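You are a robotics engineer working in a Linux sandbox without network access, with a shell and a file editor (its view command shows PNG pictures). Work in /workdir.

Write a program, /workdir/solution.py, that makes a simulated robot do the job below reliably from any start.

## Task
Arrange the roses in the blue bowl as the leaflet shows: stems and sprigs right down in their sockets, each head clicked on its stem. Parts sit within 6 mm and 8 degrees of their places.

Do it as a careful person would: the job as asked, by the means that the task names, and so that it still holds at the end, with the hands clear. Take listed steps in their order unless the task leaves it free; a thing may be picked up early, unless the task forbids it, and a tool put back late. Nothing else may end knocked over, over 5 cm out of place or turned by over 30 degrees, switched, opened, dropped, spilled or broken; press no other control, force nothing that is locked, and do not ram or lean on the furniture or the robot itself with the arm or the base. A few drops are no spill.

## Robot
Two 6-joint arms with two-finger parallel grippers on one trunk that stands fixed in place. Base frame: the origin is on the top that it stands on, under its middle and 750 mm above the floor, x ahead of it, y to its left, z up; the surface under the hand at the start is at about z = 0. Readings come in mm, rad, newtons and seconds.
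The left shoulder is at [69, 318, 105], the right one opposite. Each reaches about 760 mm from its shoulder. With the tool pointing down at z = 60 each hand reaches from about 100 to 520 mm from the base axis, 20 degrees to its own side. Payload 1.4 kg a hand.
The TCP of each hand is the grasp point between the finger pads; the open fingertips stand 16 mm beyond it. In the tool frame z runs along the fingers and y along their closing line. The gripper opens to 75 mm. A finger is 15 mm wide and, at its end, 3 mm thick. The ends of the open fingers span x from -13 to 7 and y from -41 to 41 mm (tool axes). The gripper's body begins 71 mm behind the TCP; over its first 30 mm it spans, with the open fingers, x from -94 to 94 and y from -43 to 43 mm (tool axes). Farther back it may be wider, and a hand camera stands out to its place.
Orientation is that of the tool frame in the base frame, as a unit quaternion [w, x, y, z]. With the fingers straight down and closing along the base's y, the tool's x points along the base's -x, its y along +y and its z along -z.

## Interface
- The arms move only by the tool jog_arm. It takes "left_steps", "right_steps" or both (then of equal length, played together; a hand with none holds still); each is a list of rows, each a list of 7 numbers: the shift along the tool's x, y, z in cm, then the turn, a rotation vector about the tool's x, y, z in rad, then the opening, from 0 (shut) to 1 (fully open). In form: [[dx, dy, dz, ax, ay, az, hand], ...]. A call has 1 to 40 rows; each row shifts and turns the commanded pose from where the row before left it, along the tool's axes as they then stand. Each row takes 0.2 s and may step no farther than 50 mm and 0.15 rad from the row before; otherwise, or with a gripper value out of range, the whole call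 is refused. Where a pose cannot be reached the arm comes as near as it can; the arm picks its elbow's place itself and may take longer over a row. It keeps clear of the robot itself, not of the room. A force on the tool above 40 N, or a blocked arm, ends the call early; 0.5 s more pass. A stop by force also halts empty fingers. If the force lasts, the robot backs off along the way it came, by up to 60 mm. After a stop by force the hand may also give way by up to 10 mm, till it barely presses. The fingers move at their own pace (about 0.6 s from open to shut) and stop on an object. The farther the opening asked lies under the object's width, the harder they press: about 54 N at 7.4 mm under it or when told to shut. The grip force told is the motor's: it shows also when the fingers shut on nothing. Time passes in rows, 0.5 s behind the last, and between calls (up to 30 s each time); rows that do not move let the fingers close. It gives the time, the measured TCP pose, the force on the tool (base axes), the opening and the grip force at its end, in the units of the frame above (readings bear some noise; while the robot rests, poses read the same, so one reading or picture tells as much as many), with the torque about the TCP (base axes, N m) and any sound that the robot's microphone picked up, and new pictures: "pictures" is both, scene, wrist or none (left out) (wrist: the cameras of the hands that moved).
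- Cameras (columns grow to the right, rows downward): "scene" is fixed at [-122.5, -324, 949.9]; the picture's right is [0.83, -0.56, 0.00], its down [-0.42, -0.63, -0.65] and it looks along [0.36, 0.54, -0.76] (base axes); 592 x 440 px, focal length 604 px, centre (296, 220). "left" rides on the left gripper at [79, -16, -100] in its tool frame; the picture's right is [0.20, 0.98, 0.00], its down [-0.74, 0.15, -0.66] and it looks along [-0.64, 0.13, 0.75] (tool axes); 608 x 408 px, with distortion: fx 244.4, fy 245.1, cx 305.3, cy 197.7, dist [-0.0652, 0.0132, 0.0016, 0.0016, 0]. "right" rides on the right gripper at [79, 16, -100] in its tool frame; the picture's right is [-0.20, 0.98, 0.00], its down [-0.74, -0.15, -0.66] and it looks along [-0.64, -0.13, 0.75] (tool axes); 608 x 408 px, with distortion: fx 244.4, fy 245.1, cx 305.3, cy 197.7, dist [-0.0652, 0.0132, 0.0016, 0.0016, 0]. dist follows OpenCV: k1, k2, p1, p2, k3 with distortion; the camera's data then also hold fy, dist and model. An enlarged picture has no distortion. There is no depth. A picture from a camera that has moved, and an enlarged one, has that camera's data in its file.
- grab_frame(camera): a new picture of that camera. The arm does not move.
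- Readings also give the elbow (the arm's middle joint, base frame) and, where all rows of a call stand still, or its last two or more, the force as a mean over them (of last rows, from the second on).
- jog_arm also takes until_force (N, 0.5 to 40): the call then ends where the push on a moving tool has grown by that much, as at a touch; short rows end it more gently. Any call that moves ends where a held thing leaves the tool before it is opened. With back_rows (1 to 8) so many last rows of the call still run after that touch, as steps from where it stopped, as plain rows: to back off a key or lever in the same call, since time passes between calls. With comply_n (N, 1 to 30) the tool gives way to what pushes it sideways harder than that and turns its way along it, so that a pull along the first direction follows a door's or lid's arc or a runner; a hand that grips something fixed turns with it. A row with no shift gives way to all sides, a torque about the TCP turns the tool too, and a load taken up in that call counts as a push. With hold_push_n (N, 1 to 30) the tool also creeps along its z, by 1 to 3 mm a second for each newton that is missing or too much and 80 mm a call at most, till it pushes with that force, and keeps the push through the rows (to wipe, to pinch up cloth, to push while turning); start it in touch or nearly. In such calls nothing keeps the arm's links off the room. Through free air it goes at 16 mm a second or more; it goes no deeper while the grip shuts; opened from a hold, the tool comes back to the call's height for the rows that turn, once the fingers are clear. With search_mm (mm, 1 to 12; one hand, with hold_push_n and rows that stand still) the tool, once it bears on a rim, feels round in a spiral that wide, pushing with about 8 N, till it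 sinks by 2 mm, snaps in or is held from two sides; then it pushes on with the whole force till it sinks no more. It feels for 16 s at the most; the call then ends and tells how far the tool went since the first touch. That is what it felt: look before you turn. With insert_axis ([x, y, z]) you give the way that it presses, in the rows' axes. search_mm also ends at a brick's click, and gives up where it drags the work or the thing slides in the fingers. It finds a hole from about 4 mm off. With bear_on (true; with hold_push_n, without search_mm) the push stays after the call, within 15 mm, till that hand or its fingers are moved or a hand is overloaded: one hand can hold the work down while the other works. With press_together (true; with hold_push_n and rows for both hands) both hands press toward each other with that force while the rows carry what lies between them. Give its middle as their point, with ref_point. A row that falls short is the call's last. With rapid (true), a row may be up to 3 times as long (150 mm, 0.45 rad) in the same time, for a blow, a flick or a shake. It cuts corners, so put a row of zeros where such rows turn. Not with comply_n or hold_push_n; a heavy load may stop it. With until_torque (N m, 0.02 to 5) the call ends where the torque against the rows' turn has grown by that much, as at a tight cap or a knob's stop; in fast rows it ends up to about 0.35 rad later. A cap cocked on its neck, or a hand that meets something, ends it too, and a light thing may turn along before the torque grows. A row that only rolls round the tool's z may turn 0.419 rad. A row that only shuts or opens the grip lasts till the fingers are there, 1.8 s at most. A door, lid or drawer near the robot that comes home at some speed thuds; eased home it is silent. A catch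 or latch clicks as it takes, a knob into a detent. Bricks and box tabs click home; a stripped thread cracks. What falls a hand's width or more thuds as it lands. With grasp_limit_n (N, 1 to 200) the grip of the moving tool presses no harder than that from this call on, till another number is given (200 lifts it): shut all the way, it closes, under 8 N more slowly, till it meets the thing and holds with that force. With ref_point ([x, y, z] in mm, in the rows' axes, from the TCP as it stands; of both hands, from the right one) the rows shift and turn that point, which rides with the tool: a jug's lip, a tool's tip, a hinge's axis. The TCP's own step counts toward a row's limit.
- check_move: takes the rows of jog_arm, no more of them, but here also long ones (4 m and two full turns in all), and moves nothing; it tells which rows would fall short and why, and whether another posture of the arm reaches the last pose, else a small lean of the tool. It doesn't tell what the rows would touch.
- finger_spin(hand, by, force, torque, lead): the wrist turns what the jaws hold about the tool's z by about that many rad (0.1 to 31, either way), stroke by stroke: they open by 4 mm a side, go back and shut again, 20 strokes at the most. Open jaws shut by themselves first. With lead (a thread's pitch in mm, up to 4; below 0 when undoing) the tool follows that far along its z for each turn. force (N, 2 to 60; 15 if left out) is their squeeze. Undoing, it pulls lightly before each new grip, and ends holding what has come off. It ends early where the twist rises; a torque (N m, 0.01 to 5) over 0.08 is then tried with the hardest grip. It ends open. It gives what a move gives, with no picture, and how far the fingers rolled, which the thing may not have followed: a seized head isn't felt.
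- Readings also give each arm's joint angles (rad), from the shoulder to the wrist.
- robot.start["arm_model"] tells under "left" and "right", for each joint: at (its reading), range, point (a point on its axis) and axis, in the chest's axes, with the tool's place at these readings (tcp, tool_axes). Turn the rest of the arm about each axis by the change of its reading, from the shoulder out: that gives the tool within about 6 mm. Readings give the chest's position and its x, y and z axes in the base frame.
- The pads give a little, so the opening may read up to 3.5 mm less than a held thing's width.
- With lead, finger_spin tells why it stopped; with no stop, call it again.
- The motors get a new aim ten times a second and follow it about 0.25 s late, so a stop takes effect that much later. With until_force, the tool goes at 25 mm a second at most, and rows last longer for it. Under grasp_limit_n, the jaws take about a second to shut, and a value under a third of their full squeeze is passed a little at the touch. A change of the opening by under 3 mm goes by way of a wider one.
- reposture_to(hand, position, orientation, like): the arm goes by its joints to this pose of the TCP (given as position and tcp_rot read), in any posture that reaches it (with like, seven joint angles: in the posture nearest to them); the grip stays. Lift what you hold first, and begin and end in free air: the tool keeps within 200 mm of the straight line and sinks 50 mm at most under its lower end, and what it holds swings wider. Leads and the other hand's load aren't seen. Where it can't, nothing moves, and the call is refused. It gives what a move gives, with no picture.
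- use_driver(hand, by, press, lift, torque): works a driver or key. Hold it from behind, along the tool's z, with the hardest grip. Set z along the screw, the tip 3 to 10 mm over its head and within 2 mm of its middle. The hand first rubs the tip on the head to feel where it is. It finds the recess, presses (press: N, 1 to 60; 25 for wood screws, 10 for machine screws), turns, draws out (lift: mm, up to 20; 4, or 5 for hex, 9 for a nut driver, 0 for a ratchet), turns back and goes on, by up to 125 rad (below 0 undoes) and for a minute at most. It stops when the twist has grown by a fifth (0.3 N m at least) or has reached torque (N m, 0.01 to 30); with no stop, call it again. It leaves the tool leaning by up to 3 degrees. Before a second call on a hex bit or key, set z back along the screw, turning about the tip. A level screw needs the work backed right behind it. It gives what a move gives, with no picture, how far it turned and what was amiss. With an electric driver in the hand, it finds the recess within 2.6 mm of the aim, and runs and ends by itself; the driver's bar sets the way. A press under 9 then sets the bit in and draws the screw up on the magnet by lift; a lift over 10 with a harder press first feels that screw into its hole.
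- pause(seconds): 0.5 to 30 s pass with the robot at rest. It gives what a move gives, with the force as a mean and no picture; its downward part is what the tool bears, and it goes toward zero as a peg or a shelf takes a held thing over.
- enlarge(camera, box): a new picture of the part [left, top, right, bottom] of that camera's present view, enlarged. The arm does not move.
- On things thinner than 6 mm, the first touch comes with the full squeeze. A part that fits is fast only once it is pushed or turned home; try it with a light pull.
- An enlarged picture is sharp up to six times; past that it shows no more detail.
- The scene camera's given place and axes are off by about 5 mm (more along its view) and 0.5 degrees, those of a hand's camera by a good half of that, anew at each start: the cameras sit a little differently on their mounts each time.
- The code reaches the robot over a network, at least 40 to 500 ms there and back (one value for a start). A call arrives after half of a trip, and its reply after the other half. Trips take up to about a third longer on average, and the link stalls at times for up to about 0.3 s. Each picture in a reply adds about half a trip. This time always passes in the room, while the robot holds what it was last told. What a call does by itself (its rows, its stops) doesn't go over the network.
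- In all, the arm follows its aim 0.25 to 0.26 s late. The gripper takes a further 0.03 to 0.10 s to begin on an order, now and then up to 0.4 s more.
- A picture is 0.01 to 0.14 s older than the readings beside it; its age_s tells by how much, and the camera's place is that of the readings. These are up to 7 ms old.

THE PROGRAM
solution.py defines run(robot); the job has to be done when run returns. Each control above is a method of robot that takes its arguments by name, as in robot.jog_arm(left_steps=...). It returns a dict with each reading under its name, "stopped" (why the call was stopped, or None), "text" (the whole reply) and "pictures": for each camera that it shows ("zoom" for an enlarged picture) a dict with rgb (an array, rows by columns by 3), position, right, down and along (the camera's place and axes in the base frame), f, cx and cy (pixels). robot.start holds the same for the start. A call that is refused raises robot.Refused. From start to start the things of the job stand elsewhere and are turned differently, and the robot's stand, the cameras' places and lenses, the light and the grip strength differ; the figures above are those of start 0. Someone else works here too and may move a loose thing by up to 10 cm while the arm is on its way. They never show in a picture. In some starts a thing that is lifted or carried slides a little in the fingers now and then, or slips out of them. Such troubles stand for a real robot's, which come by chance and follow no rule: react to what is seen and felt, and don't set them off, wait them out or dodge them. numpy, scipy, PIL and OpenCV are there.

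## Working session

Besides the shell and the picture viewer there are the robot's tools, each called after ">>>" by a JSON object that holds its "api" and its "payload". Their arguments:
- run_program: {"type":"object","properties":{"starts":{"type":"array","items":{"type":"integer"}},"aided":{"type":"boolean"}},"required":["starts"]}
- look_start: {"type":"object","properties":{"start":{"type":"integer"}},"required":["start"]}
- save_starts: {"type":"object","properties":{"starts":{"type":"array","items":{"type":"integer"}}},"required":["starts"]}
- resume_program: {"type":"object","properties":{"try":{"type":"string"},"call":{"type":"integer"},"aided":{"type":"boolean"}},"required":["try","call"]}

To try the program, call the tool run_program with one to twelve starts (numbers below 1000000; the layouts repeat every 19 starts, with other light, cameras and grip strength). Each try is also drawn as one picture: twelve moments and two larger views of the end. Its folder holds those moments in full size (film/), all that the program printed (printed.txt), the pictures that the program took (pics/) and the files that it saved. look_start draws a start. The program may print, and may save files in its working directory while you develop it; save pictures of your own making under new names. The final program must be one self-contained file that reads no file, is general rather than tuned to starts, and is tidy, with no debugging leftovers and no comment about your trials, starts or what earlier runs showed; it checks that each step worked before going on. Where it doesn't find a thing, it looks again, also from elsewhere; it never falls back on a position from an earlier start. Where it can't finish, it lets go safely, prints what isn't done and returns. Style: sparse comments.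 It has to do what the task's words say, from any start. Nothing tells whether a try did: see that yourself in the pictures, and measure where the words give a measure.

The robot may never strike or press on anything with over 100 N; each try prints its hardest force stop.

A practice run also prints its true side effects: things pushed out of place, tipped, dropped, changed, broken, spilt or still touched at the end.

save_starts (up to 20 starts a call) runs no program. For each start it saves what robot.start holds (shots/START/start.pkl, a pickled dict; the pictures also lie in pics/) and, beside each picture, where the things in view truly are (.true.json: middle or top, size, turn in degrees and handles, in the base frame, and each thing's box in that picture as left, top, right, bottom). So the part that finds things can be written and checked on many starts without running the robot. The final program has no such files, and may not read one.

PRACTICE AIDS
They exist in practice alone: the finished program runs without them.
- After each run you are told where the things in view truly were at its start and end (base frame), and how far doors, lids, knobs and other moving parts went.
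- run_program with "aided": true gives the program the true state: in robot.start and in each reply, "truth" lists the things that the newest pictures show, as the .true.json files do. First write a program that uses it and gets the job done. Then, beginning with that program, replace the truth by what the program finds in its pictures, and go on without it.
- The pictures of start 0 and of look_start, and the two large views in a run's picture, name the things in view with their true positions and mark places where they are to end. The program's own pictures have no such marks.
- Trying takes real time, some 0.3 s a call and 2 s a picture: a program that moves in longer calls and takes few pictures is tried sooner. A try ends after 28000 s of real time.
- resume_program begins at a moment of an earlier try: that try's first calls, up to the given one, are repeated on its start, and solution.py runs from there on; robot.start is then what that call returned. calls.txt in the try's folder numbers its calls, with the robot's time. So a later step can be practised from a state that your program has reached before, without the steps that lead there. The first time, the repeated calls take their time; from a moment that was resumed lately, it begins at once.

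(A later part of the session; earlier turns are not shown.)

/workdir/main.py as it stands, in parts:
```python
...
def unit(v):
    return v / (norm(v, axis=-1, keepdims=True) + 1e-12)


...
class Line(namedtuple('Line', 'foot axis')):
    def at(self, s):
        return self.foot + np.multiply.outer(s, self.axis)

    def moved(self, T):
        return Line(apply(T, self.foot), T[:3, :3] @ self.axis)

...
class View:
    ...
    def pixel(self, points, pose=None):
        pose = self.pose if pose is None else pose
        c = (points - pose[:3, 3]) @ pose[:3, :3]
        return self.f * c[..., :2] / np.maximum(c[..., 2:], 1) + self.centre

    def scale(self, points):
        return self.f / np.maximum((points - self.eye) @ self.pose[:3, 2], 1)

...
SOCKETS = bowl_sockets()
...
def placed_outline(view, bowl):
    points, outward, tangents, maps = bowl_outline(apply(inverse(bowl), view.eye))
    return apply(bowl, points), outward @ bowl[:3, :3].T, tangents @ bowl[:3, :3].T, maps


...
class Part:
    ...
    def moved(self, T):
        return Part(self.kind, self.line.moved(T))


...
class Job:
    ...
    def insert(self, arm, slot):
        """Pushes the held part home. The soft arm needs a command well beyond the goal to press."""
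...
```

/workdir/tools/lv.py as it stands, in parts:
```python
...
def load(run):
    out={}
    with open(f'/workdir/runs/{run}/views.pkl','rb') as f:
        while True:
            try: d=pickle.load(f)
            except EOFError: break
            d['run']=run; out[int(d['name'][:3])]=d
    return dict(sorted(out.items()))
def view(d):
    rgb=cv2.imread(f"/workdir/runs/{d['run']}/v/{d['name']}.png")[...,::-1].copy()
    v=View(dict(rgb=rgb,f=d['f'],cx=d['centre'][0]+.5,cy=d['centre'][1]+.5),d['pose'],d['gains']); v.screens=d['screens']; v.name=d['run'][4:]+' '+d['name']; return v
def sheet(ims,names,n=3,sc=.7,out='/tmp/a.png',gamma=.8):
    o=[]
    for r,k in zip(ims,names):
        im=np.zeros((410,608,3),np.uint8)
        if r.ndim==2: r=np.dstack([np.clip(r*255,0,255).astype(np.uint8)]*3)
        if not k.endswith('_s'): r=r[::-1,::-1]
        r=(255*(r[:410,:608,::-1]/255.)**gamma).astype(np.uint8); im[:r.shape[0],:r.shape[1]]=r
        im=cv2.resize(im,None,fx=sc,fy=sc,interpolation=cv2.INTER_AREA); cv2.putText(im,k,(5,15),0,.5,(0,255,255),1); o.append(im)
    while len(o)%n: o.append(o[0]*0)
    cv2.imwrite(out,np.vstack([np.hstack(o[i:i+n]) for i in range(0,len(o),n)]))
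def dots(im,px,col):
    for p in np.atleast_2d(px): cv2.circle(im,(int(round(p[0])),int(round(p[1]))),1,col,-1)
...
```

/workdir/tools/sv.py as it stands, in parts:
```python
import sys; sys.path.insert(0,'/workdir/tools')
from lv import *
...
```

```bash
cd /workdir; cat > /tmp/s1.py <<'EOF'
import glob,re,collections,sys
C=collections.Counter()
for d in sorted(glob.glob('/workdir/runs/%s_*'%sys.argv[1])):
    kind=None; out=[]
    for l in open(d+'/out.txt'):
        m=re.search(r'\] plan (\w+).* (left|right) ([\d.]+)',l)
        if m: kind=m.group(1); out.append('\n  ' if len(out)<0 else ' | %s%s%d'%(kind[:2],m.group(2)[0],float(m.group(3))))
        m=re.search(r'\] stage (\d)',l)
        if m: out.append('@'+m.group(1)+' ')
        m=re.search(r'  sight (\d) (\[.*?\]) (\[.*\])',l)
        if m:
            ok=m.group(2)!='[]'; C[kind,m.group(1),ok]+=1; out.append(('OMSab' if ok else '.....')[int(m.group(1))])
        if ' align ' in l: out.append(',')
    print(d[-7:],''.join(out))
for k in sorted(C): print(k,C[k],end='; ')
EOF
python /tmp/s1.py 011; sed -n '/^\[1[0-9][0-9] /,/TROUBLE/p' runs/011_start21/out.txt | grep -v "  sight" | tail -42 | cut -c1-190
```

```text
start19  | stl36@0 .MSa,OM, | stl36@2 .M.a,OM, | stl36@1 .M.a,OM, | stl36@3 .MSa,OM, | stl28@4 OM,OM, | stl52@5 .M.a,.MSa,.MS,.MS, | spl28@8 OM,OM, | spl28@7 OM,OM, | spl52@6 .MSa,.MS, | rel36@2 OM,OM,OM, | rel44@0 OM,OM, | rel44@1 OM,OM, | whr44@5 OM,OM, | whl28@4 OM,OM, | whl20
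start20  | stl36@0 .MSa,OM,OM,OM, | stl36@2 .MSa,OMS, | stl36 | stl36@1 .M.a,OM, | stl36@3 .MS,OM,OM, | stl36@4 .MS,OM, | stl44@5 .MSa,.M.a, | spl28@8 OM,OM,OM, | spl28@7 .M.a,OM.a, | spl52@6 .MS,.MS, | rel44@2 OM,.M.a,OM, | rel44@0 OM,OM, | rel44@1 OM,OM, | whr44@5 OM,OM, | whl28@4 OM,OM,OM, | whl0
start21  | stl36@0 .MSa,OM, | stl36@2 .MSa,OMS, | stl36@1 .M.a,OM, | stl36@4 .MS,OM, | stl36@3 .MSa,OM, | stl44@5 .MSa,.MS,.MS,.MS,.MS,.MS,.MS,.MS,@5 .MSa,.MS, | spl28@8 @8 @8 .M.a,OM.a,OM, | spl28@7 .M.a,OMS,OMS, | spl60 | spl60@6 .MS,.MS,.MS,.MS,.MS,.MS,.MS, | rel44@2 OM,OM,OM, | rel28@1 OM,OM, | rel44@0 OM,OM, | whr44@5 OM,OM,OM,OM,OM,OM, | whl44@3 OM,OM, | whl20@4 OM,OM,
start22  | stl36@0 .M.a,OM, | stl36@2 .MS,OM,OM, | stl36 | stl36@1 .MSa,OM, | stl36@3 .MS,OM,OM, | stl36@4 .MS,OM,OM, | stl52@5 .MSa,.MS, | spl28@8 OM,OM, | spl28@7 OM,OM,OM, | spl52@6 .MS,.MS, | rel44@0 OM,OM, | rel44@2 OM,OM, | rel44@1 @1 OM,OM,OM,OM, | whl44@3 OM,OM, | whl44@4 OM,OM, | whl52@5 OM,OM,OM,OM,
start23  | stl36@0 .MSa,OM,OM,OM, | stl36@2 .MSa,OMS, | stl36@1 .M.a,OM,OM, | stl36@3 .MS,OM, | stl28@4 OM,OM,OM, | stl44@5 .MSa,.MS, | spl28@8 @8 OM,OM,OM, | spl28@7 @7 .MSa, | rel44@0 OM,OM, | rel44@2 OM,OM, | rel44@1 OM,OM,OM,OM,OM, | whr44@5 OM,OM,OM, | whl52@3 OM,OM, | whl20@4 @4 OM,OM,OM,
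start24  | stl36@0 .MSa,OM,OM, | stl36@2 .MS,.MS,OM, | stl36@1 .MSa,OM, | stl36@3 .MSa,OM, | stl36@4 .MS,OM, | stl52@5 .MSa,.MS,.MS,.MS,.MS,.MS, | spl28@8 .M.a,OM.a,OM, | spl28@7 .M.a,OMS,OMS,OMS, | spl52@6 .M.a,.MS,.MS,.MS, | rel44@0 OM,OM, | rel44@2 OM,OM, | rel44@1 OM,OM, | whr44@5 OM,OM,OM,OM, | whl44@3 OM,OM, | whl20@4 .M.a,OM.a,
start25  | stl36@0 .MS,OM, | stl28@2 OM,OM, | stl28@1 OM,OM, | stl28@4 OM,OM, | stl44@5 .M.a,.MS,.MS, | stl44@3 .MS,.MS, | spl28@8 .M.a,OMS, | spl28@7 .M.a,OM.a, | spl52@6 .M.a,.MS,.MS, | rel44@0 OM,OM, | rel44@2 OM,OM,OM, | rel44@1 OM,OM, | whr44@5 OM,OM, | whl44@3 OM,OM,OM,OM, | whl0
start27  | stl36@0 .M.a,OM, | stl36@2 .M.a,OM, | stl36@1 .M.a,OM, | stl36@3 .MSa,OM, | stl36@4 .MS,OM, | stl52@5 .M.a,.M.a,.M.a,.M.a,.M.a, | spl28@8 OM,OM, | spl28@7 ..Sa,OM.a, | spl105 | rel52@0 OM,OM,OM, | rel44@2 OM,OM, | rel44@1 OM,OM, | whr44@5 OM,OM,@5 OM,OM,OM,OM, | whl44@3 OM,OM,OM,OM,OM, | whl20@4 .MSa,.MS,
('red', '0', False) 1; ('red', '0', True) 57; ('red', '1', True) 58; ('red', '2', False) 1; ('red', '3', True) 1; ('sprig', '0', False) 29; ('sprig', '0', True) 30; ('sprig', '1', False) 1; ('sprig', '1', True) 58; ('sprig', '2', False) 14; ('sprig', '2', True) 26; ('sprig', '3', True) 17; ('stem', '0', False) 71; ('stem', '0', True) 55; ('stem', '1', True) 126; ('stem', '2', False) 17; ('stem', '2', True) 57; ('stem', '3', True) 38; ('white', '0', False) 3; ('white', '0', True) 59; ('white', '1', True) 62; ('white', '2', False) 2; ('white', '2', True) 2; ('white', '3', True) 3; [128 226s cpu24] stage 4 left 16.40 3.63
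[132 236s cpu25] align [-1.14  0.07 -0.66] slant 0.4 height 26.5 [-2.6   0.36 -2.95] [-0.58 -0.01 -0.82]
[136 241s cpu25] align [-0.12 -0.63 -0.07] slant 0.3 height 6.0 [-1.87 -0.44 -1.72] [-0.58 -0.01 -0.82]
[137 243s cpu25] push -3 reached -4.2 [ 1.01 -1.23  0.58] [-2.7  3.5  2.2] 5.00  
[138 245s cpu25] push 13 reached 12.4 [ 0.08 -0.62  0.05] [-0.5  3.   3.4] 5.00   
[139 247s cpu25] push 34.60 reached 27.5 [ 0.46 -0.36  0.27] [-5.1  1.   9.1] 5.00    
[144 251s cpu25] seated [3, 2] [-3.1  -1.07 -3.38]
[144 251s cpu25] plan stem [442.87 407.45   8.  ] 6.34 left 36.00
[144 251s cpu26] route right [23.77 77.02] 28 3
[148 266s cpu26] sight [ 0.03  0.23 -0.  ]
[151 270s cpu26] grip 5.00
[152 272s cpu26] stage 3 left 4.26 3.83
[158 286s cpu26] align [-1.6  -0.9   0.91] slant 0.5 height 23.5 [ 0.82 -0.61 -1.41] [-0.59 -0.01 -0.81]
[162 291s cpu27] align [ 0.81 -0.69  0.11] slant 0.7 height 7.6 [ 1.22  0.05 -1.97] [-0.58  0.   -0.81]
[163 293s cpu27] push -3 reached -2.9 [-0.71 -0.32  0.36] [2.7 1.6 3. ] 5.00  
[164 295s cpu27] push 13 reached 11.9 [-0.51 -0.66  0.48] [1.2 0.6 0.6] 5.00   
[165 297s cpu27] push 34.60 reached 27.6 [-0.25 -0.39  0.27] [1.7 2.8 3.9] 5.00    
[170 301s cpu27] seated [3, 3] [-0.44  3.73 -0.84]
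[170 301s cpu27] plan stem [492.85 404.74   8.  ] 3.74 left 44.00
[173 309s cpu27] sight [-0.25  2.24 -0.  ]
[177 315s cpu27] grip 5.00
[178 317s cpu27] stage 5 left 5.69 3.33
[184 332s cpu28] align [ 1.43 -1.95 -1.39] slant 0.9 height 23.5 [-1.33 -0.41 -1.34] [-0.69 -0.   -0.72]
[186 336s cpu28] settle left 1 [ 1.28 -0.84  0.62]
[188 336s cpu28] align [ 1.5  -0.83 -0.85] slant 0.1 height 8.5 [-1.95 -0.6  -1.1 ] [-0.69 -0.01 -0.72]
[192 341s cpu28] align [0.15 0.82 0.37] slant 0.2 height 7.2 [-1.7  -0.21 -1.06] [-0.69 -0.01 -0.72]
[193 342s cpu28] push -3 reached -1.9 [ 0.04 -0.41 -0.22] [ 1.6 -1.5  0.7] 5.00  
[194 345s cpu28] push 13 reached 1.3 [ 1.1   0.03 -0.3 ] [ 0.5 -1.3  6. ] 5.00   
[195 347s cpu28] push 15 reached 1.7 [ 1.19  0.4  -0.15] [-2.  -0.8  5.9] 5.00    
[198 349s cpu28] align [-0.17 -0.59 -0.25] slant 0.2 height 29.4 [-1.35 -0.43 -1.16] [-0.69 -0.01 -0.72]
[201 352s cpu29] align [ 0.35 -0.55 -0.37] slant 0.2 height 7.1 [-1.79 -1.06 -1.24] [-0.69 -0.01 -0.72]
[202 353s cpu29] push -3 reached -2.1 [-0.52 -1.   -0.35] [-0.4 -0.8 -2. ] 5.00  
[203 356s cpu29] push 13 reached 0.9 [-0.06 -0.74 -0.35] [ 2.1 -3.3  6.6] 5.00   
[204 358s cpu29] push 15 reached 1.8 [ 1.02 -0.21 -0.4 ] [-0.1 -1.9  6.7] 5.00    
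[207 360s cpu29] align [ 0.14 -1.17 -0.62] slant 0.2 height 27.3 [-1.22 -0.59 -1.14] [-0.69 -0.01 -0.72]
[209 365s cpu29] settle left 1 [ 0.87 -1.3   0.99]
[211 365s cpu29] align [ 1.08 -0.67 -0.65] slant 0.2 height 8.9 [-1.65 -0.4  -1.13] [-0.69 -0.01 -0.72]
[215 369s cpu29] align [-1.03  0.05  0.32] slant 0.1 height 7.7 [-1.76 -1.1  -1.34] [-0.69 -0.01 -0.72]
[216 371s cpu29] push -3 reached -3.8 [-0.8  -0.19  0.13] [ 3.4 -2.4  3.4] 5.00  
[217 373s cpu29] push 13 reached 0.7 [ 0.75 -0.35 -0.39] [ 1.  -1.5  5.5] 5.00   
[218 376s cpu29] push 15 reached 1.6 [ 1.1   0.47 -0.08] [ 0.1 -0.4  7.7] 5.00    
[219 377s cpu29] TROUBLE the stem does not go home
```

```bash
cd /workdir; cat > tools/ov.py <<'EOF'
import sys; sys.path.insert(0,'/workdir/tools')
from lv import *
# overlay: run call_from call_to socket [half]
D=load(sys.argv[1]); a,b,si=map(int,sys.argv[2:5]); half=float(sys.argv[5]) if len(sys.argv)>5 else 28
ims=[]
for d in D.values():
    if a<=d['call']<=b and 'aim' in d['name']:
        v=view(d); s=SOCKETS[si]; L=s.line.moved(d['bowl']); c=v.pixel(L.at(4)); k=200/(half*v.scale(L.foot))
        M=np.array([[k,0,200-k*c[0]],[0,k,200-k*c[1]]]); im=cv2.warpAffine(v.rgb,M,(400,400),flags=cv2.INTER_CUBIC)
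        im=(255*(im/255.)**.7).astype(np.uint8)
        P=lambda p:v.pixel(p)*k+M[:,2]
        dots(im,P(placed_outline(v,d['bowl'])[0]),(255,255,0))
        for h in d['held']:
            if h:
                side=unit(np.cross(h.line.axis,v.eye-h.line.foot))
                for sg in (1,-1): dots(im,P(h.line.at(np.arange(0,40,3.))+sg*side*h.kind.radius),(255,0,255))
        im=im[...,::-1].copy(); cv2.putText(im,'%s c%d'%(d['name'],d['call']),(5,15),0,.5,(0,255,255),1); ims.append(im)
while len(ims)%4: ims.append(ims[0]*0)
cv2.imwrite('/tmp/a.png',np.vstack([np.hstack(ims[i:i+4]) for i in range(0,len(ims),4)]))
EOF
python tools/ov.py 011_start21 187 215 5; sed -n '/^\[219 /,/^\[253 /p' runs/011_start21/out.txt | cut -c1-190 | head -40
```

```text
[219 377s cpu29] TROUBLE the stem does not go home
[219 377s cpu30] route left [19.66 19.36] 22 2
[221 389s cpu30]   reply None ['the left forearm leant on something, up to 7 N']
[222 394s cpu30]   reply None ['the left forearm leant on something, up to 5 N']
[223 394s cpu30] stage 5 left 5.91 3.32
[225 406s cpu30]   sight 0 [] []
[226 406s cpu31]   sight 1 [(5, -0.11), (46, -0.12), (0, -0.25)] []
[227 406s cpu31]   sight 2 [(5, -0.02), (60, 0.03), (0, -0.44)] []
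[229 410s cpu31]   sight 3 [(5, 0.57), (51, 0.57), (0, -0.47)] []
[229 410s cpu31] align [-1.08  0.14  0.38] slant 0.5 height 26.8 [-1.17 -2.25 -1.83] [-0.69 -0.01 -0.72]
[231 415s cpu31] settle left 1 [-0.06 -0.03 -1.53]
[231 415s cpu31]   sight 0 [] []
[232 415s cpu31]   sight 1 [(5, -0.44), (60, -0.51), (0, -0.23)] []
[233 415s cpu31]   sight 2 [(5, -0.17), (60, -0.02), (0, 0.73)] []
[233 415s cpu31] align [ 1.1  -0.17 -0.4 ] slant 0.1 height 5.4 [-1.43 -1.43 -1.2 ] [-0.69 -0.01 -0.72]
[234 416s cpu31] push -3 reached -3.4 [0.08 0.39 0.17] [1.7 0.2 1.4] 5.00  
[235 418s cpu31] push 13 reached 1.8 [ 1.    0.44 -0.07] [ 3.1 -3.7  9.9] 5.00   
[236 421s cpu31] push 15 reached 14.5 [0.16 0.24 0.07] [-0.6  0.2 -1.2] 5.00    
[237 422s cpu31] push 34.60 reached 27.6 [0.28 0.66 0.25] [ 2.8 -4.8  7.4] 5.00     
[242 426s cpu31] seated [3, 3] [ 1.62 -1.51 -1.84]
[242 426s cpu31] plan sprig [414.64 171.96   8.  ] 6.95 left 28.00
[245 434s cpu31] sight [ 0.22 -1.47 -0.04]
[249 441s cpu31] grip 30.00
[250 443s cpu32] stage 8 left 15.46 3.33
[250 443s cpu32] route left [35.74 17.69] 21 2
[252 454s cpu34] route right [78.28 11.38] 244 4
[253 459s cpu34]   reply None ["right hand out of reach, approached as far as the arm can: row 12 (row 12: the arm can't take that pose from this posture; short by 19.0 mm and 0.052 rad)"]
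```

View /tmp/a.png

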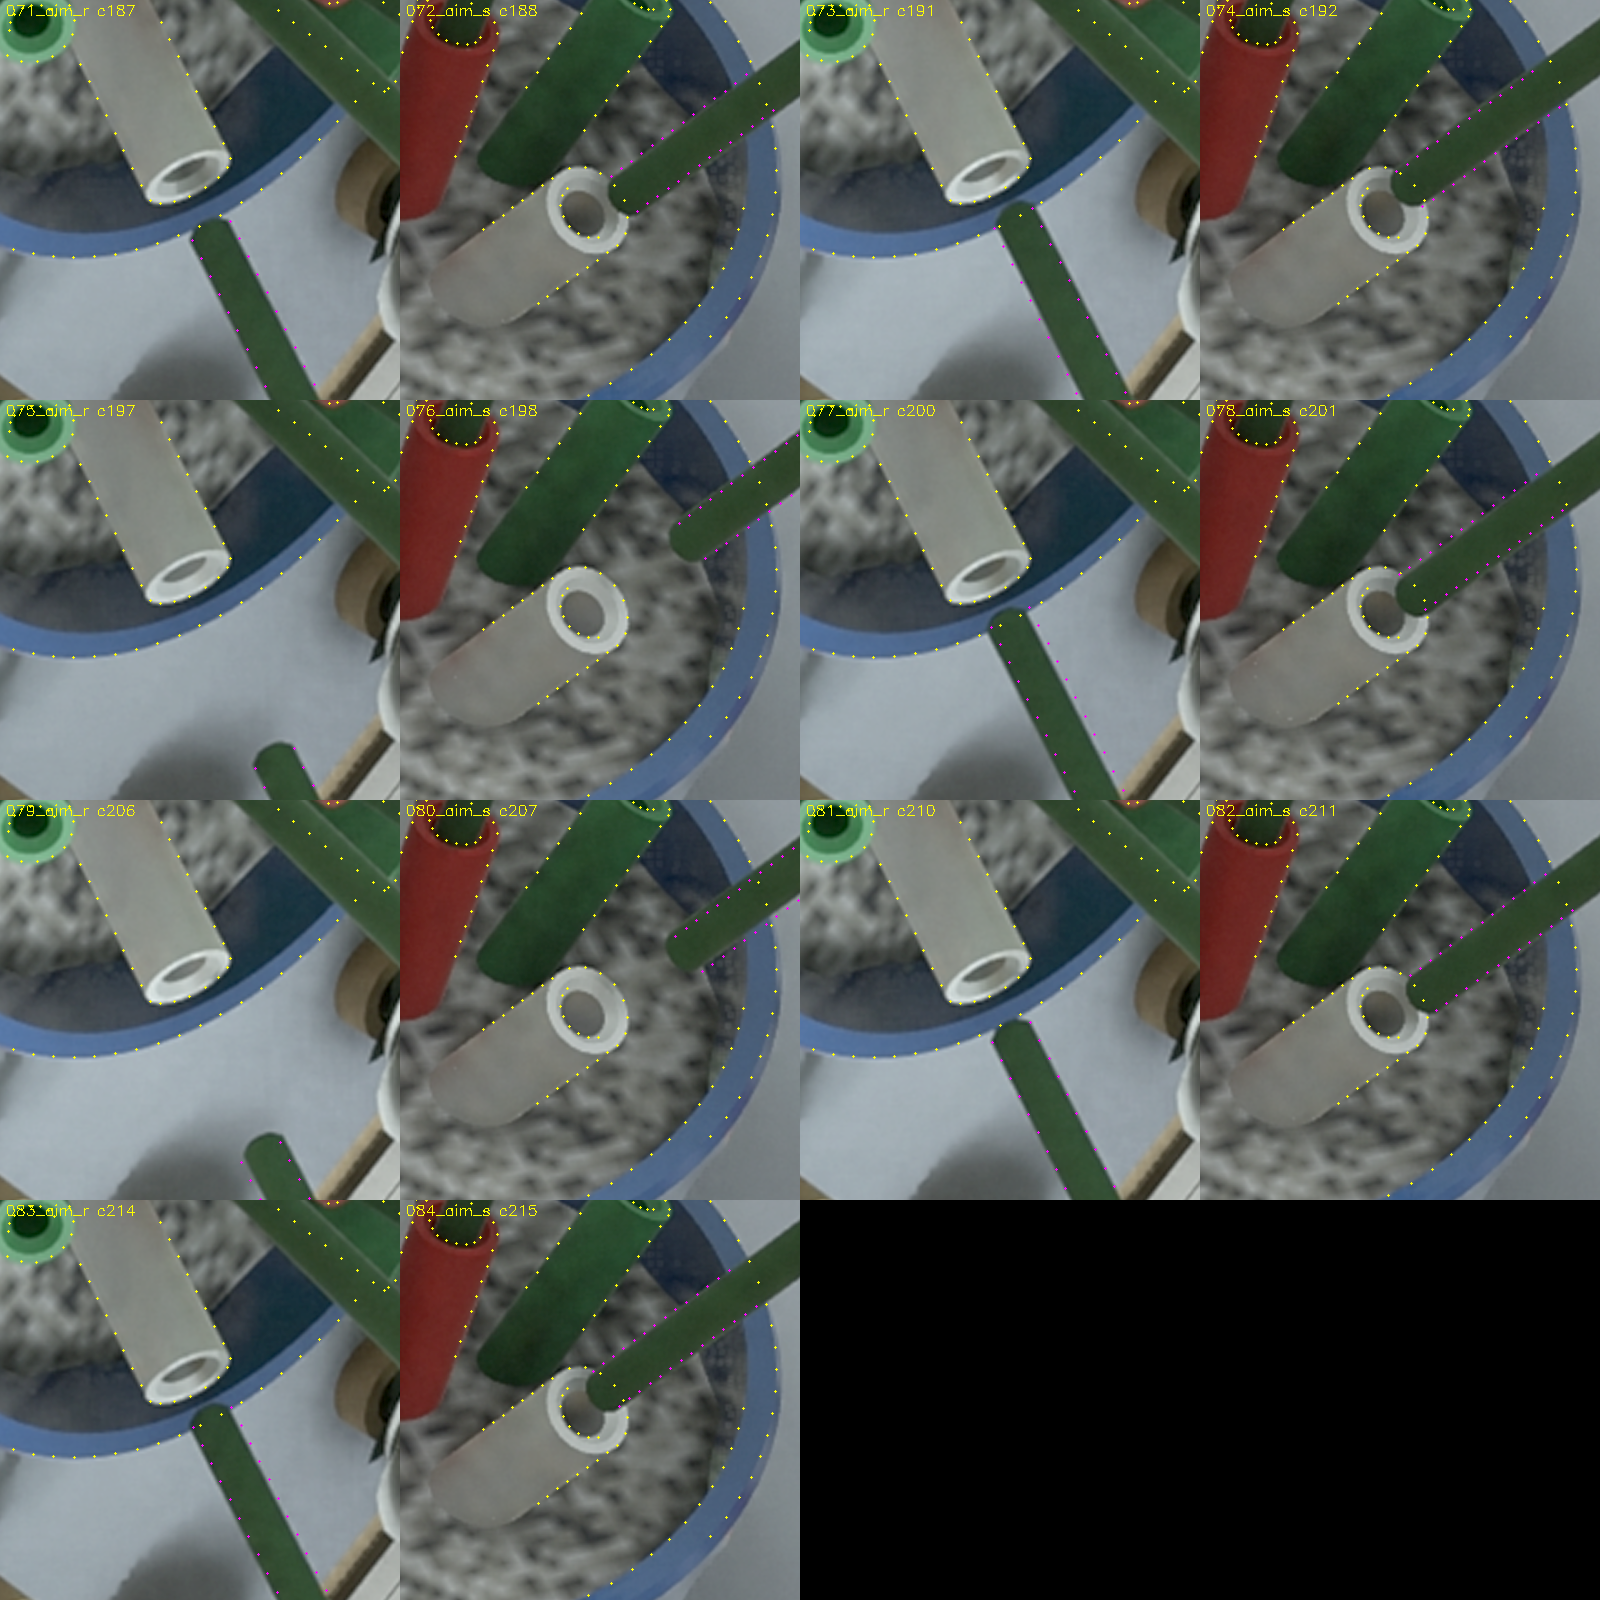

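```bash
cd /workdir && ls && wc -l src/*.py && cat build.sh && cat harness.py && cat sol_dev.py && cat src/a_base.py
```

```text
__pycache__
bowlfit.pkl
bowlfit.py
build.sh
dev.py
exp.py
final.py
harness.py
kin.py
kinfit.py
main.py
pics
runs
shots
sol_dev.py
solution.py
src
start0
tools
vis.py
  151 src/a_base.py
  236 src/b_arm.py
  365 src/c_view.py
  180 src/d_plan.py
  187 src/e_find.py
  561 src/f_job.py
 1680 total
#!/bin/sh
cd /workdir; cat src/[a-z]_*.py > main.py; grep -v '#dev$' main.py > final.py
"""development wrapper: logging, saved views, truth"""
import main, pickle, time, traceback, json, cv2, os
from main import *
np.set_printoptions(precision=2,suppress=True,linewidth=200)
S=type('S',(),{})(); S.n=0; S.clock=0; S.views=[]
def LOG(*a):
    print('[%d %.0fs cpu%.0f]'%(S.n,S.clock,time.process_time()),*['%.2f'%x if isinstance(x,(float,np.floating)) else x for x in a],file=S.f,flush=True)
def SAVE(job,view,tag):
    k=len(S.views); name='%03d_%s_%s'%(k,tag,view.arm.name[0] if view.arm else 's')
    S.views.append(dict(name=name,view=view,call=S.n,bowl=job.bowl,held=[a.held and a.held.moved(a.pose) for a in job.arms],placed={(k[0].name,k[1]):Part(p.kind,p.line) for k,p in job.placed.items()},loose=[Part(p.kind,p.line) for p in job.loose],tools=[a.pose for a in job.arms]))
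    cv2.imwrite('v/'+name+'.png',view.rgb[...,::-1]); flush(2)
def flush(keep=0):
    with open('views.pkl','ab') as f:
        for d in S.views[:len(S.views)-keep]:
            if 'view' in d and (keep==0 or 'wide' not in d['name'] or len(S.views)-int(d['name'][:3])>24):
                v=d.pop('view'); d.update(f=v.f,centre=v.centre,pose=v.pose,screens=v.screens,gains=v.gains); pickle.dump(d,f)
def HEARD(r):
    return [l for l in r['text'].split('\n') if l.split(':')[0] not in S.keys and 'allow' not in l and 'mean' not in l]
def STOCK(job):
    LOG('stock',len(job.loose),'; '.join('%s %s%s'%(p.kind.name[:3],np.round(p.line.foot).astype(int),'' if p.upright else p.line.axis) for p in job.loose))
main.LOG,main.SAVE,main.HEARD,main.STOCK=LOG,SAVE,HEARD,STOCK
class Spy:
    def __init__(s,r): s.r=r; s.start=r.start; s.Refused=r.Refused
    def __getattr__(s,name):
        def call(**k):
            S.n+=1; r=getattr(s.r,name)(**k); S.clock=r.get('clock',S.clock)
            if name=='jog_arm' and (r['stopped'] or [h for h in HEARD(r) if h not in ('heard: snap','heard')]): LOG('  reply',r['stopped'],HEARD(r))
            return r
        return call
def wrap(robot,fn):
    os.makedirs('v',exist_ok=True); S.f=open('out.txt','w'); S.truth=robot.start.get('truth'); S.keys=set(robot.start)
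    try: fn(Spy(robot))
    except Exception: LOG(traceback.format_exc()); print(traceback.format_exc()[-300:])
    finally: flush()
def draw(job,extra,name):
    im=np.full((700,1300,3),255,np.uint8)
    sets=[(job.room(job.arms[0],mate=False).capsules,(0,140,0)),(MAST,(90,90,90))]+[(a.body(),c) for a,c in zip(job.arms,((255,0,0),(0,0,255)))]+[(e,(255,0,255)) for e in extra]
    for caps,col in sets:
        ov=im.copy()
        for c in caps:
            for f in (lambda p:(int(400-p[1]*.7),int(560-p[0]*.7)),lambda p:(int(1000-p[1]*.6),int(600-p[2]*.6))):
                cv2.line(ov,f(c[:3]),f(c[3:6]),col,max(1,int(c[6]*1.3)))
        im=cv2.addWeighted(im,.55,ov,.45,0)
    cv2.imwrite(name,im)
_travel=Job.travel
def travel(self,arm,goal,*a):
    try: ok=_travel(self,arm,goal,*a)
    except Trouble: draw(self,[arm.body(goal)],'fail%d.png'%S.n); raise
    if not ok: draw(self,[arm.body(goal)],'fail%d.png'%S.n)
    return ok
Job.travel=travel
import sys
sys.path.insert(0,'/workdir')
import harness, main
def run(robot):
    harness.wrap(robot, lambda r: main.Job(r).work())
"""Arranges the roses in the blue bowl. The left hand works; the right hand's camera watches from the side.

Lengths are in mm. A part is a line: its foot and the unit axis from its foot to its top.
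"""
from collections import namedtuple
from functools import cached_property

import cv2
import numpy as np
from scipy.ndimage import gaussian_filter1d, map_coordinates, maximum_filter
from scipy.optimize import least_squares
from scipy.spatial.transform import Rotation

cv2.setNumThreads(1)
norm = np.linalg.norm
DEG = np.pi / 180
EX, EY, UP = np.eye(3)


class Trouble(Exception):
    pass


# ---------------------------------------------------------------- geometry

def vec(*x):
    return np.array(x, float)


def unit(v):
    return v / (norm(v, axis=-1, keepdims=True) + 1e-12)


def dot(a, b):
    return np.sum(a * b, axis=-1)


def across(v, axis):
    return v - dot(v, axis)[..., None] * axis


def angle(a, b):
    return np.arccos(np.clip(dot(unit(a), unit(b)), -1, 1))


def normals(axis):
    u = unit(np.cross(axis, UP if abs(axis[2]) < .9 else EX))
    return u, np.cross(axis, u)


def rot(w):
    w = np.asarray(w, float)
    return Rotation.from_rotvec(w.reshape(-1, 3)).as_matrix().reshape(w.shape + (3,))


def rotvec(R):
    return Rotation.from_matrix(R.reshape(-1, 3, 3)).as_rotvec().reshape(R.shape[:-1])


def turn_onto(a, b):
    return unit(np.cross(a, b)) * angle(a, b)


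def frame(R=np.eye(3), p=np.zeros(3)):
    T = np.zeros(np.broadcast_shapes(np.shape(R)[:-2], np.shape(p)[:-1]) + (4, 4))
    T[..., :3, :3], T[..., :3, 3], T[..., 3, 3] = R, p, 1
    return T


def inverse(T):
    R = np.swapaxes(T[..., :3, :3], -1, -2)
    return frame(R, -(R @ T[..., :3, 3:])[..., 0])


def apply(T, p):
    return p @ np.swapaxes(T[..., :3, :3], -1, -2) + (T[:3, 3] if T.ndim == 2 else T[:, None, :3, 3])


def screw(shift, turn=np.zeros(3), pivot=np.zeros(3)):
    R = rot(turn)
    return frame(R, pivot - R @ pivot + shift)


def heading(a):
    return np.stack([np.cos(a), np.sin(a), 0 * a], -1)


class Line(namedtuple('Line', 'foot axis')):
    def at(self, s):
        return self.foot + np.multiply.outer(s, self.axis)

    def moved(self, T):
        return Line(apply(T, self.foot), T[:3, :3] @ self.axis)

    def slid(self, s):
        return Line(self.at(s), self.axis)

    def gap(self, p):
        return norm(across(p - self.foot, self.axis), axis=-1)


def capsule(a, b, radius):
    return np.r_[a, b, radius]


def moved_capsules(T, capsules):
    return np.c_[apply(T, capsules[:, :3]), apply(T, capsules[:, 3:6]), capsules[:, 6]]


def beads(capsules):
    """Spheres that fill the capsules: centres and radii."""
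    rows = np.concatenate([np.linspace(np.r_[c[:3], c[6]], c[3:], int(np.ceil(norm(c[3:6] - c[:3]) / (5 + c[6]))) + 1) for c in capsules])
    return rows[:, :3], rows[:, 3]


def capsule_gaps(points, capsules):
    """Distances from points (..., 3) to the skins of capsules (n, 7), as (..., n)."""
    points, capsules = np.float32(points), np.float32(capsules)
    a, u = capsules[:, :3], capsules[:, 3:6] - capsules[:, :3]
    uu = dot(u, u) + 1e-6
    along = points @ u.T - dot(a, u)
    t = np.clip(along / uu, 0, 1)
    square = dot(points, points)[..., None] - 2 * points @ a.T + dot(a, a) - 2 * t * along + t * t * uu
    return np.sqrt(np.maximum(square, 0)) - capsules[:, 6]


def hits(starts, sights, capsules):
    """How far along each line of sight each capsule is met, as (lines, capsules); inf where it is missed."""
    length = norm(capsules[:, 3:6] - capsules[:, :3], axis=1)
    u = unit(capsules[:, 3:6] - capsules[:, :3])
    w, sight = starts[..., None, :] - capsules[:, :3], sights[:, None]
    k = dot(sight, u)
    t = np.clip((dot(w, u) - k * dot(w, sight)) / np.maximum(1 - k * k, 1e-6), 0, length)
    near = t[..., None] * u - w
    s = dot(near, sight)
    return np.where((norm(near - s[..., None] * sight, axis=2) < capsules[:, 6]) & (s > 0), s, np.inf)


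def screened(points, eye, capsules):
    """Which of the capsules stand between the eye and each point, as (points, capsules)."""
    return hits(points, unit(eye - points), capsules) < norm(eye - points, axis=1)[:, None]


def widened(capsules, by):
    return capsules + np.r_[np.zeros(6), by]


def sphere(count):
    """Directions spread evenly, from straight up to straight down."""
    z = np.linspace(1, -1, count)
    return heading(np.arange(count) * 2.39996) * np.sqrt(1 - z * z)[:, None] + np.outer(z, UP)
```

```bash
cd /workdir && cat src/b_arm.py
```

```text
# ---------------------------------------------------------------- arms

class Arm:
    """One arm. Joint angles count from the square posture; 'true' poses come from a calibration by its camera."""

    JOINTS = [0, 1, 3, 4, 5, 6]
    SQUARE = vec(0, 0, 90, 0, 90, 0) * DEG
    AXES = np.array([UP, EY, EY, EY, -UP, EX])
    # joint zeros, sag of the three pitch joints, shift and turn of the base, shift and turn of the camera
    SPREAD = np.r_[vec(1, 1.2, 1.5, 3, 2.5, 3.5, .6, .6, .3) * DEG, 8, 8, 4, vec(.4, .4, .8) * DEG, 2, 2, 2, [.35 * DEG] * 3]
    WIGGLE = .012 * vec(1, 1, -1, 1, 1, 1)
    # a finger in slices, in the tool frame: z, least x, greatest x, half its thickness
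    FINGER = ((13, -10, 4, 3), (7, -14, 3, 4), (-1, -21, 2, 5), (-11, -29, 1, 6.5), (-23, -38, -2, 9), (-38, -52, -5, 12), (-57, -85, -7, 14))

    def __init__(self, robot, name):
        self.robot, self.name = robot, name
        model = robot.start['arm_model'][name]
        at, limits, points, axes = (np.array(model[k], float)[self.JOINTS] for k in ('at', 'range', 'point', 'axis'))
        chest = np.array(robot.start['chest position'])
        T, self.pivots, self.sign = np.eye(4), np.zeros((6, 3)), np.ones(6)
        for i in range(6):
            self.pivots[i] = apply(T, points[i] + chest)
            self.sign[i] = np.sign(T[:3, :3] @ axes[i] @ self.AXES[i])
            T = T @ screw(0, unit(axes[i]) * (self.SQUARE[i] - at[i]), points[i] + chest)
        self.tool = frame(np.array([-UP, EY, EX]).T, apply(T, model['tcp'] + chest))
        self.pivots[:, 1] = self.tool[1, 3] = self.pivots[0, 1]
        self.pivots[4:, 2] = self.pivots[3, 2]
        self.limits = np.sort((limits - self.SQUARE[:, None]) * self.sign[:, None], axis=1)
        self.params, self.fixes = np.zeros(len(self.SPREAD)), []
        self.read(robot.start)
        self.mount = inverse(self.fk(self.q)) @ picture_pose(robot.start['pictures'][name])
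        self.aim, self.opening, self.heard = self.q, 75., ''
        self.held = self.mate = self.way_out = None

    def read(self, reply):
        q = (np.array(reply[self.name + '_joint angles'])[self.JOINTS] - self.SQUARE) * self.sign
        spots = self.fk(q + np.r_[np.zeros((1, 6)), 1e-5 * np.eye(6)])[:, :3, 3]
        self.q = q + np.linalg.pinv((spots[1:] - spots[0]).T / 1e-5) @ (reply[self.name + '_position'] - spots[0])
        self.width = reply[self.name + '_gripper_width']
        self.force = np.array(reply[self.name + '_wrist_force'])

    def links(self, q):
        T, out = np.eye(4), []
        for i, (axis, pivot) in enumerate(zip(self.AXES, self.pivots)):
            K = np.cross(np.eye(3), axis)
            a = q[..., i, None, None]
            R = np.eye(3) + np.sin(a) * K + (1 - np.cos(a)) * (K @ K)
            T = T @ frame(R, pivot - R @ pivot)
            out.append(T)
        return out

    def fk(self, q):
        return self.links(q)[-1] @ self.tool

    def ik(self, T):
        """Joint angles for tool poses; NaN where the arm is too short."""
        base, shoulder, elbow, wrist, cross = self.pivots[:5]
        D = T @ inverse(self.tool)
        w = D[..., :3, :3] @ cross + D[..., :3, 3] - base
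        yaw = np.arctan2(w[..., 1], w[..., 0])
        R = rot(-np.multiply.outer(yaw, UP)) @ D[..., :3, :3]
        pitch = np.arctan2(-R[..., 2, 0], R[..., 0, 0])
        pitch = np.where(pitch < -2, pitch + 2 * np.pi, pitch)
        x = np.hypot(w[..., 0], w[..., 1]) + base[0] - shoulder[0] - (cross - wrist)[0] * np.cos(pitch)
        z = w[..., 2] + base[2] - shoulder[2] + (cross - wrist)[0] * np.sin(pitch)
        upper, fore = norm(elbow - shoulder), norm(wrist - elbow)
        with np.errstate(invalid='ignore'):
            bend = np.arccos((x * x + z * z - upper ** 2 - fore ** 2) / (2 * upper * fore))
        lift = np.arctan2(x, z) - np.arctan2(fore * np.sin(bend), upper + fore * np.cos(bend))
        bend = bend - np.arctan2((wrist - elbow)[0], (wrist - elbow)[2])
        side = -np.arcsin(np.clip(R[..., 1, 0], -1, 1))
        return np.stack([yaw, lift, bend, pitch - lift - bend, side, np.arctan2(-R[..., 1, 2], R[..., 1, 1])], -1)

    def margin(self, q):
        """How far the joints are from their limits and the elbow from straight, in rad."""
        room = np.minimum(q - self.limits[:, 0], self.limits[:, 1] - q).min(-1)
        return np.nan_to_num(np.minimum(room, q[..., 2] + 1.05), nan=-1)

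    def bent(self, q, p):
        slant = np.cumsum(q[..., 1:4], -1)
        lever = np.stack([np.sin(slant[..., 0]), np.cos(slant[..., 1] - .24), np.cos(slant[..., 2])], -1)
        extra = np.zeros(np.broadcast_shapes(q.shape, p[..., :6].shape))
        extra[..., 1:4] = p[..., 6:9] * lever
        return q + p[..., :6] + extra

    def stand(self, p):
        R = rot(p[..., 12:15])
        return frame(R, self.pivots[0] - R @ self.pivots[0] + p[..., 9:12])

    def true_pose(self, q, p=None):
        p = self.params if p is None else p
        return self.stand(p) @ self.fk(self.bent(q, p))

    def true_mount(self, p=None):
        p = self.params if p is None else p
        return self.mount @ frame(rot(p[..., 18:21]), p[..., 15:18])

    def joints_for(self, T):
        goal = self.ik(inverse(self.stand(self.params)) @ T)
        q = goal - self.params[:6]
        for _ in range(2):
            q = q + goal - self.bent(q, self.params)
        return q

    @property
    def pose(self):
        return self.true_pose(self.q)

    @property
    def camera(self):
        return self.pose @ self.true_mount()

    @property
    def carried(self):
        return self.held.moved(self.pose)

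    def shows(self, poses, point):
        """Whether a point lies well inside the camera's picture at these tool poses."""
        c = (inverse(poses @ self.true_mount()) @ np.r_[point, 1])[..., :3]
        return (abs(c[..., 0]) < c[..., 2]) & (abs(c[..., 1]) < .73 * c[..., 2])

    def learn(self, camera, pivot, covariance):
        """Adds a measured camera pose (covariance of shift and turn about pivot) and fits the calibration anew."""
        self.fixes.append((self.q, camera, pivot, covariance + np.diag(vec(*[.35] * 3, *[.12 * DEG] * 3) ** 2)))
        del self.fixes[10:-30]
        self.calibrate()

    def calibrate(self):
        q, cameras, pivots, covariances = (np.array(x) for x in zip(*self.fixes))
        weights = np.linalg.inv(np.linalg.cholesky(covariances))
        n = len(self.SPREAD)
        for _ in range(3):
            p = self.params + np.r_[np.zeros((1, n)), 1e-3 * np.diag(self.SPREAD)]
            E = self.true_pose(q, p[:, None]) @ self.true_mount(p[:, None]) @ inverse(cameras)
            shift = (E[..., :3, :3] @ pivots[..., None])[..., 0] + E[..., :3, 3] - pivots
            r = (weights @ np.concatenate([shift, rotvec(E[..., :3, :3])], -1)[..., None])[..., 0]
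            r = r / np.sqrt(1 + dot(r[0], r[0]) / 40)[:, None] ** (len(q) > 3)
            r = np.c_[r.reshape(n + 1, -1), p / self.SPREAD]
            self.params = self.params - np.linalg.lstsq((r[1:] - r[0]).T / 1e-3, r[0], rcond=None)[0] * self.SPREAD

    def shape(self, opening):
        """Capsules round the links in the square posture: [(link, capsules)], the fingers first."""
        base, shoulder, elbow, wrist = self.pivots[:4]
        lens = self.mount[:3, 3] + vec(3, 0, -10)
        fingers = [capsule(vec(a, y, z), vec(b, y, z), r) for z, a, b, r in self.FINGER for y in vec(1, -1) * (opening / 2 + r)]
        hand = [capsule(vec(-80, y, -78), vec(-14, y, -78), 20) for y in (-22, 22)]
        hand += [capsule(vec(-44, 0, -105), vec(-44, 0, -170), 31), capsule(vec(-10, 0, -122), lens, 8), capsule(lens, lens, 19)]
        joint = [capsule(vec(-85, 0, -166), vec(-112, 0, -166), 35), capsule(vec(-44, 0, -205), vec(-44, 0, -240), 37)]
        stand = [capsule(base + vec(x, -85, -22), base + vec(x, 85, -22), 25) for x in (-18, 18)] + [capsule(base, base + 44 * UP, 54)]
        fingers, hand, joint = (moved_capsules(self.tool, np.array(c)) for c in (fingers, hand, joint))
        return [(5, fingers), (5, hand), (3, joint), (2, capsule(elbow + 30 * UP, wrist, 40)[None]),
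                (1, capsule(shoulder, elbow, 42)[None]), (6, np.array(stand))]

    def frames(self, q):
        stand = self.stand(self.params)
        return [stand @ T for T in self.links(self.bent(q, self.params))] + [stand]

    def body(self, q=None, opening=None):
        frames = self.frames(self.q if q is None else q)
        return np.concatenate([moved_capsules(frames[i], c) for i, c in self.shape(self.width if opening is None else opening)])

    def rows(self, path):
        T = self.fk(np.array([self.aim, *path]))
        D = inverse(T[:-1]) @ T[1:]
        return {self.name + '_steps': np.c_[D[:, :3, 3] / 10, rotvec(D[:, :3, :3]), np.full(len(D), self.opening / 75)].tolist()}

    def play(self, path, **options):
        """Commands joint angles, one set a row."""
        for k in range(0, len(path), 40):
            chunk = path[k:k + 40]
            reply = self.robot.jog_arm(**self.rows(chunk), **options)
            self.read(reply)
            self.mate.read(reply)
            self.heard += ' ' + str(reply.get('heard', ''))
            self.aim = chunk[-1]
            if reply['stopped'] or 'out of reach' in reply['text']:
                self.aim = self.q
                raise Trouble('the %s arm was stopped: %s' % (self.name, reply['stopped'] or 'out of reach'))

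    def can_play(self, path):
        return 'fall short' not in self.robot.check_move(**self.rows(path[:40]))['text']

    def between(self, a, b, pace=1.):
        T = self.fk(a + np.linspace(0, 1, 9)[:, None] * (b - a))
        D = inverse(T[:-1]) @ T[1:]
        size = max(norm(D[:, :3, 3], axis=1).max() / 45, norm(rotvec(D[:, :3, :3]), axis=1).max() / .135)
        n = int(8 * size / pace) + 1
        return list(a + np.arange(1, n + 1)[:, None] / n * (b - a))

    def straight(self, T, step):
        """Joint angles along a straight line from the commanded pose to T."""
        start = self.true_pose(self.aim)
        shift, turn = T[:3, 3] - start[:3, 3], rotvec(T[:3, :3] @ start[:3, :3].T)
        n = int(max(norm(shift) / step, norm(turn) / .08)) + 1
        u = np.arange(1, n + 1)[:, None] / n
        path = self.joints_for(frame(rot(turn * u) @ start[:3, :3], start[:3, 3] + shift * u))
        if self.margin(path).min() < 0:
            raise Trouble('the %s arm cannot reach along the way' % self.name)
        return list(path)

    def wiggle(self, q, size=1., rows=6):
        """Rows that shake the joints out of their friction, so that they come to rest on q."""
        return [q + size * self.WIGGLE * (-1) ** k * (1 - k / rows) for k in range(rows)] + [q]

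    def follow(self, way):
        path, last = [], self.aim
        for q in way:
            path += self.between(last, q, .6 if self.held else .8) + [q]
            last = q
        self.play(path)

    def back_out(self):
        """Leaves a tight place by the straight way that it came."""
        goal, self.way_out = self.way_out, None
        if goal is not None:
            self.play(self.straight(self.true_pose(goal), 10))

    def shift(self, by, step=10):
        self.play(self.straight(screw(by) @ self.true_pose(self.aim), step))

    def settle(self, T, tolerance=.9):
        """Goes straight to a pose and comes to rest on it."""
        for _ in range(2):
            self.play(self.straight(T, 12)[:-1] + self.wiggle(self.joints_for(T)))
            self.aim, miss = self.q, norm(self.pose[:3, 3] - T[:3, 3])
            if miss < tolerance:
                break
        LOG('settle', self.name, _, self.pose[:3, 3] - T[:3, 3]) if miss > 1.5 else 0  #dev
        if miss > 6:
            raise Trouble('something is in the way of the %s hand' % self.name)

    def grip(self, opening, **options):
        self.opening = float(np.clip(opening, 0, 75))
        self.play([self.aim], **options)
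```

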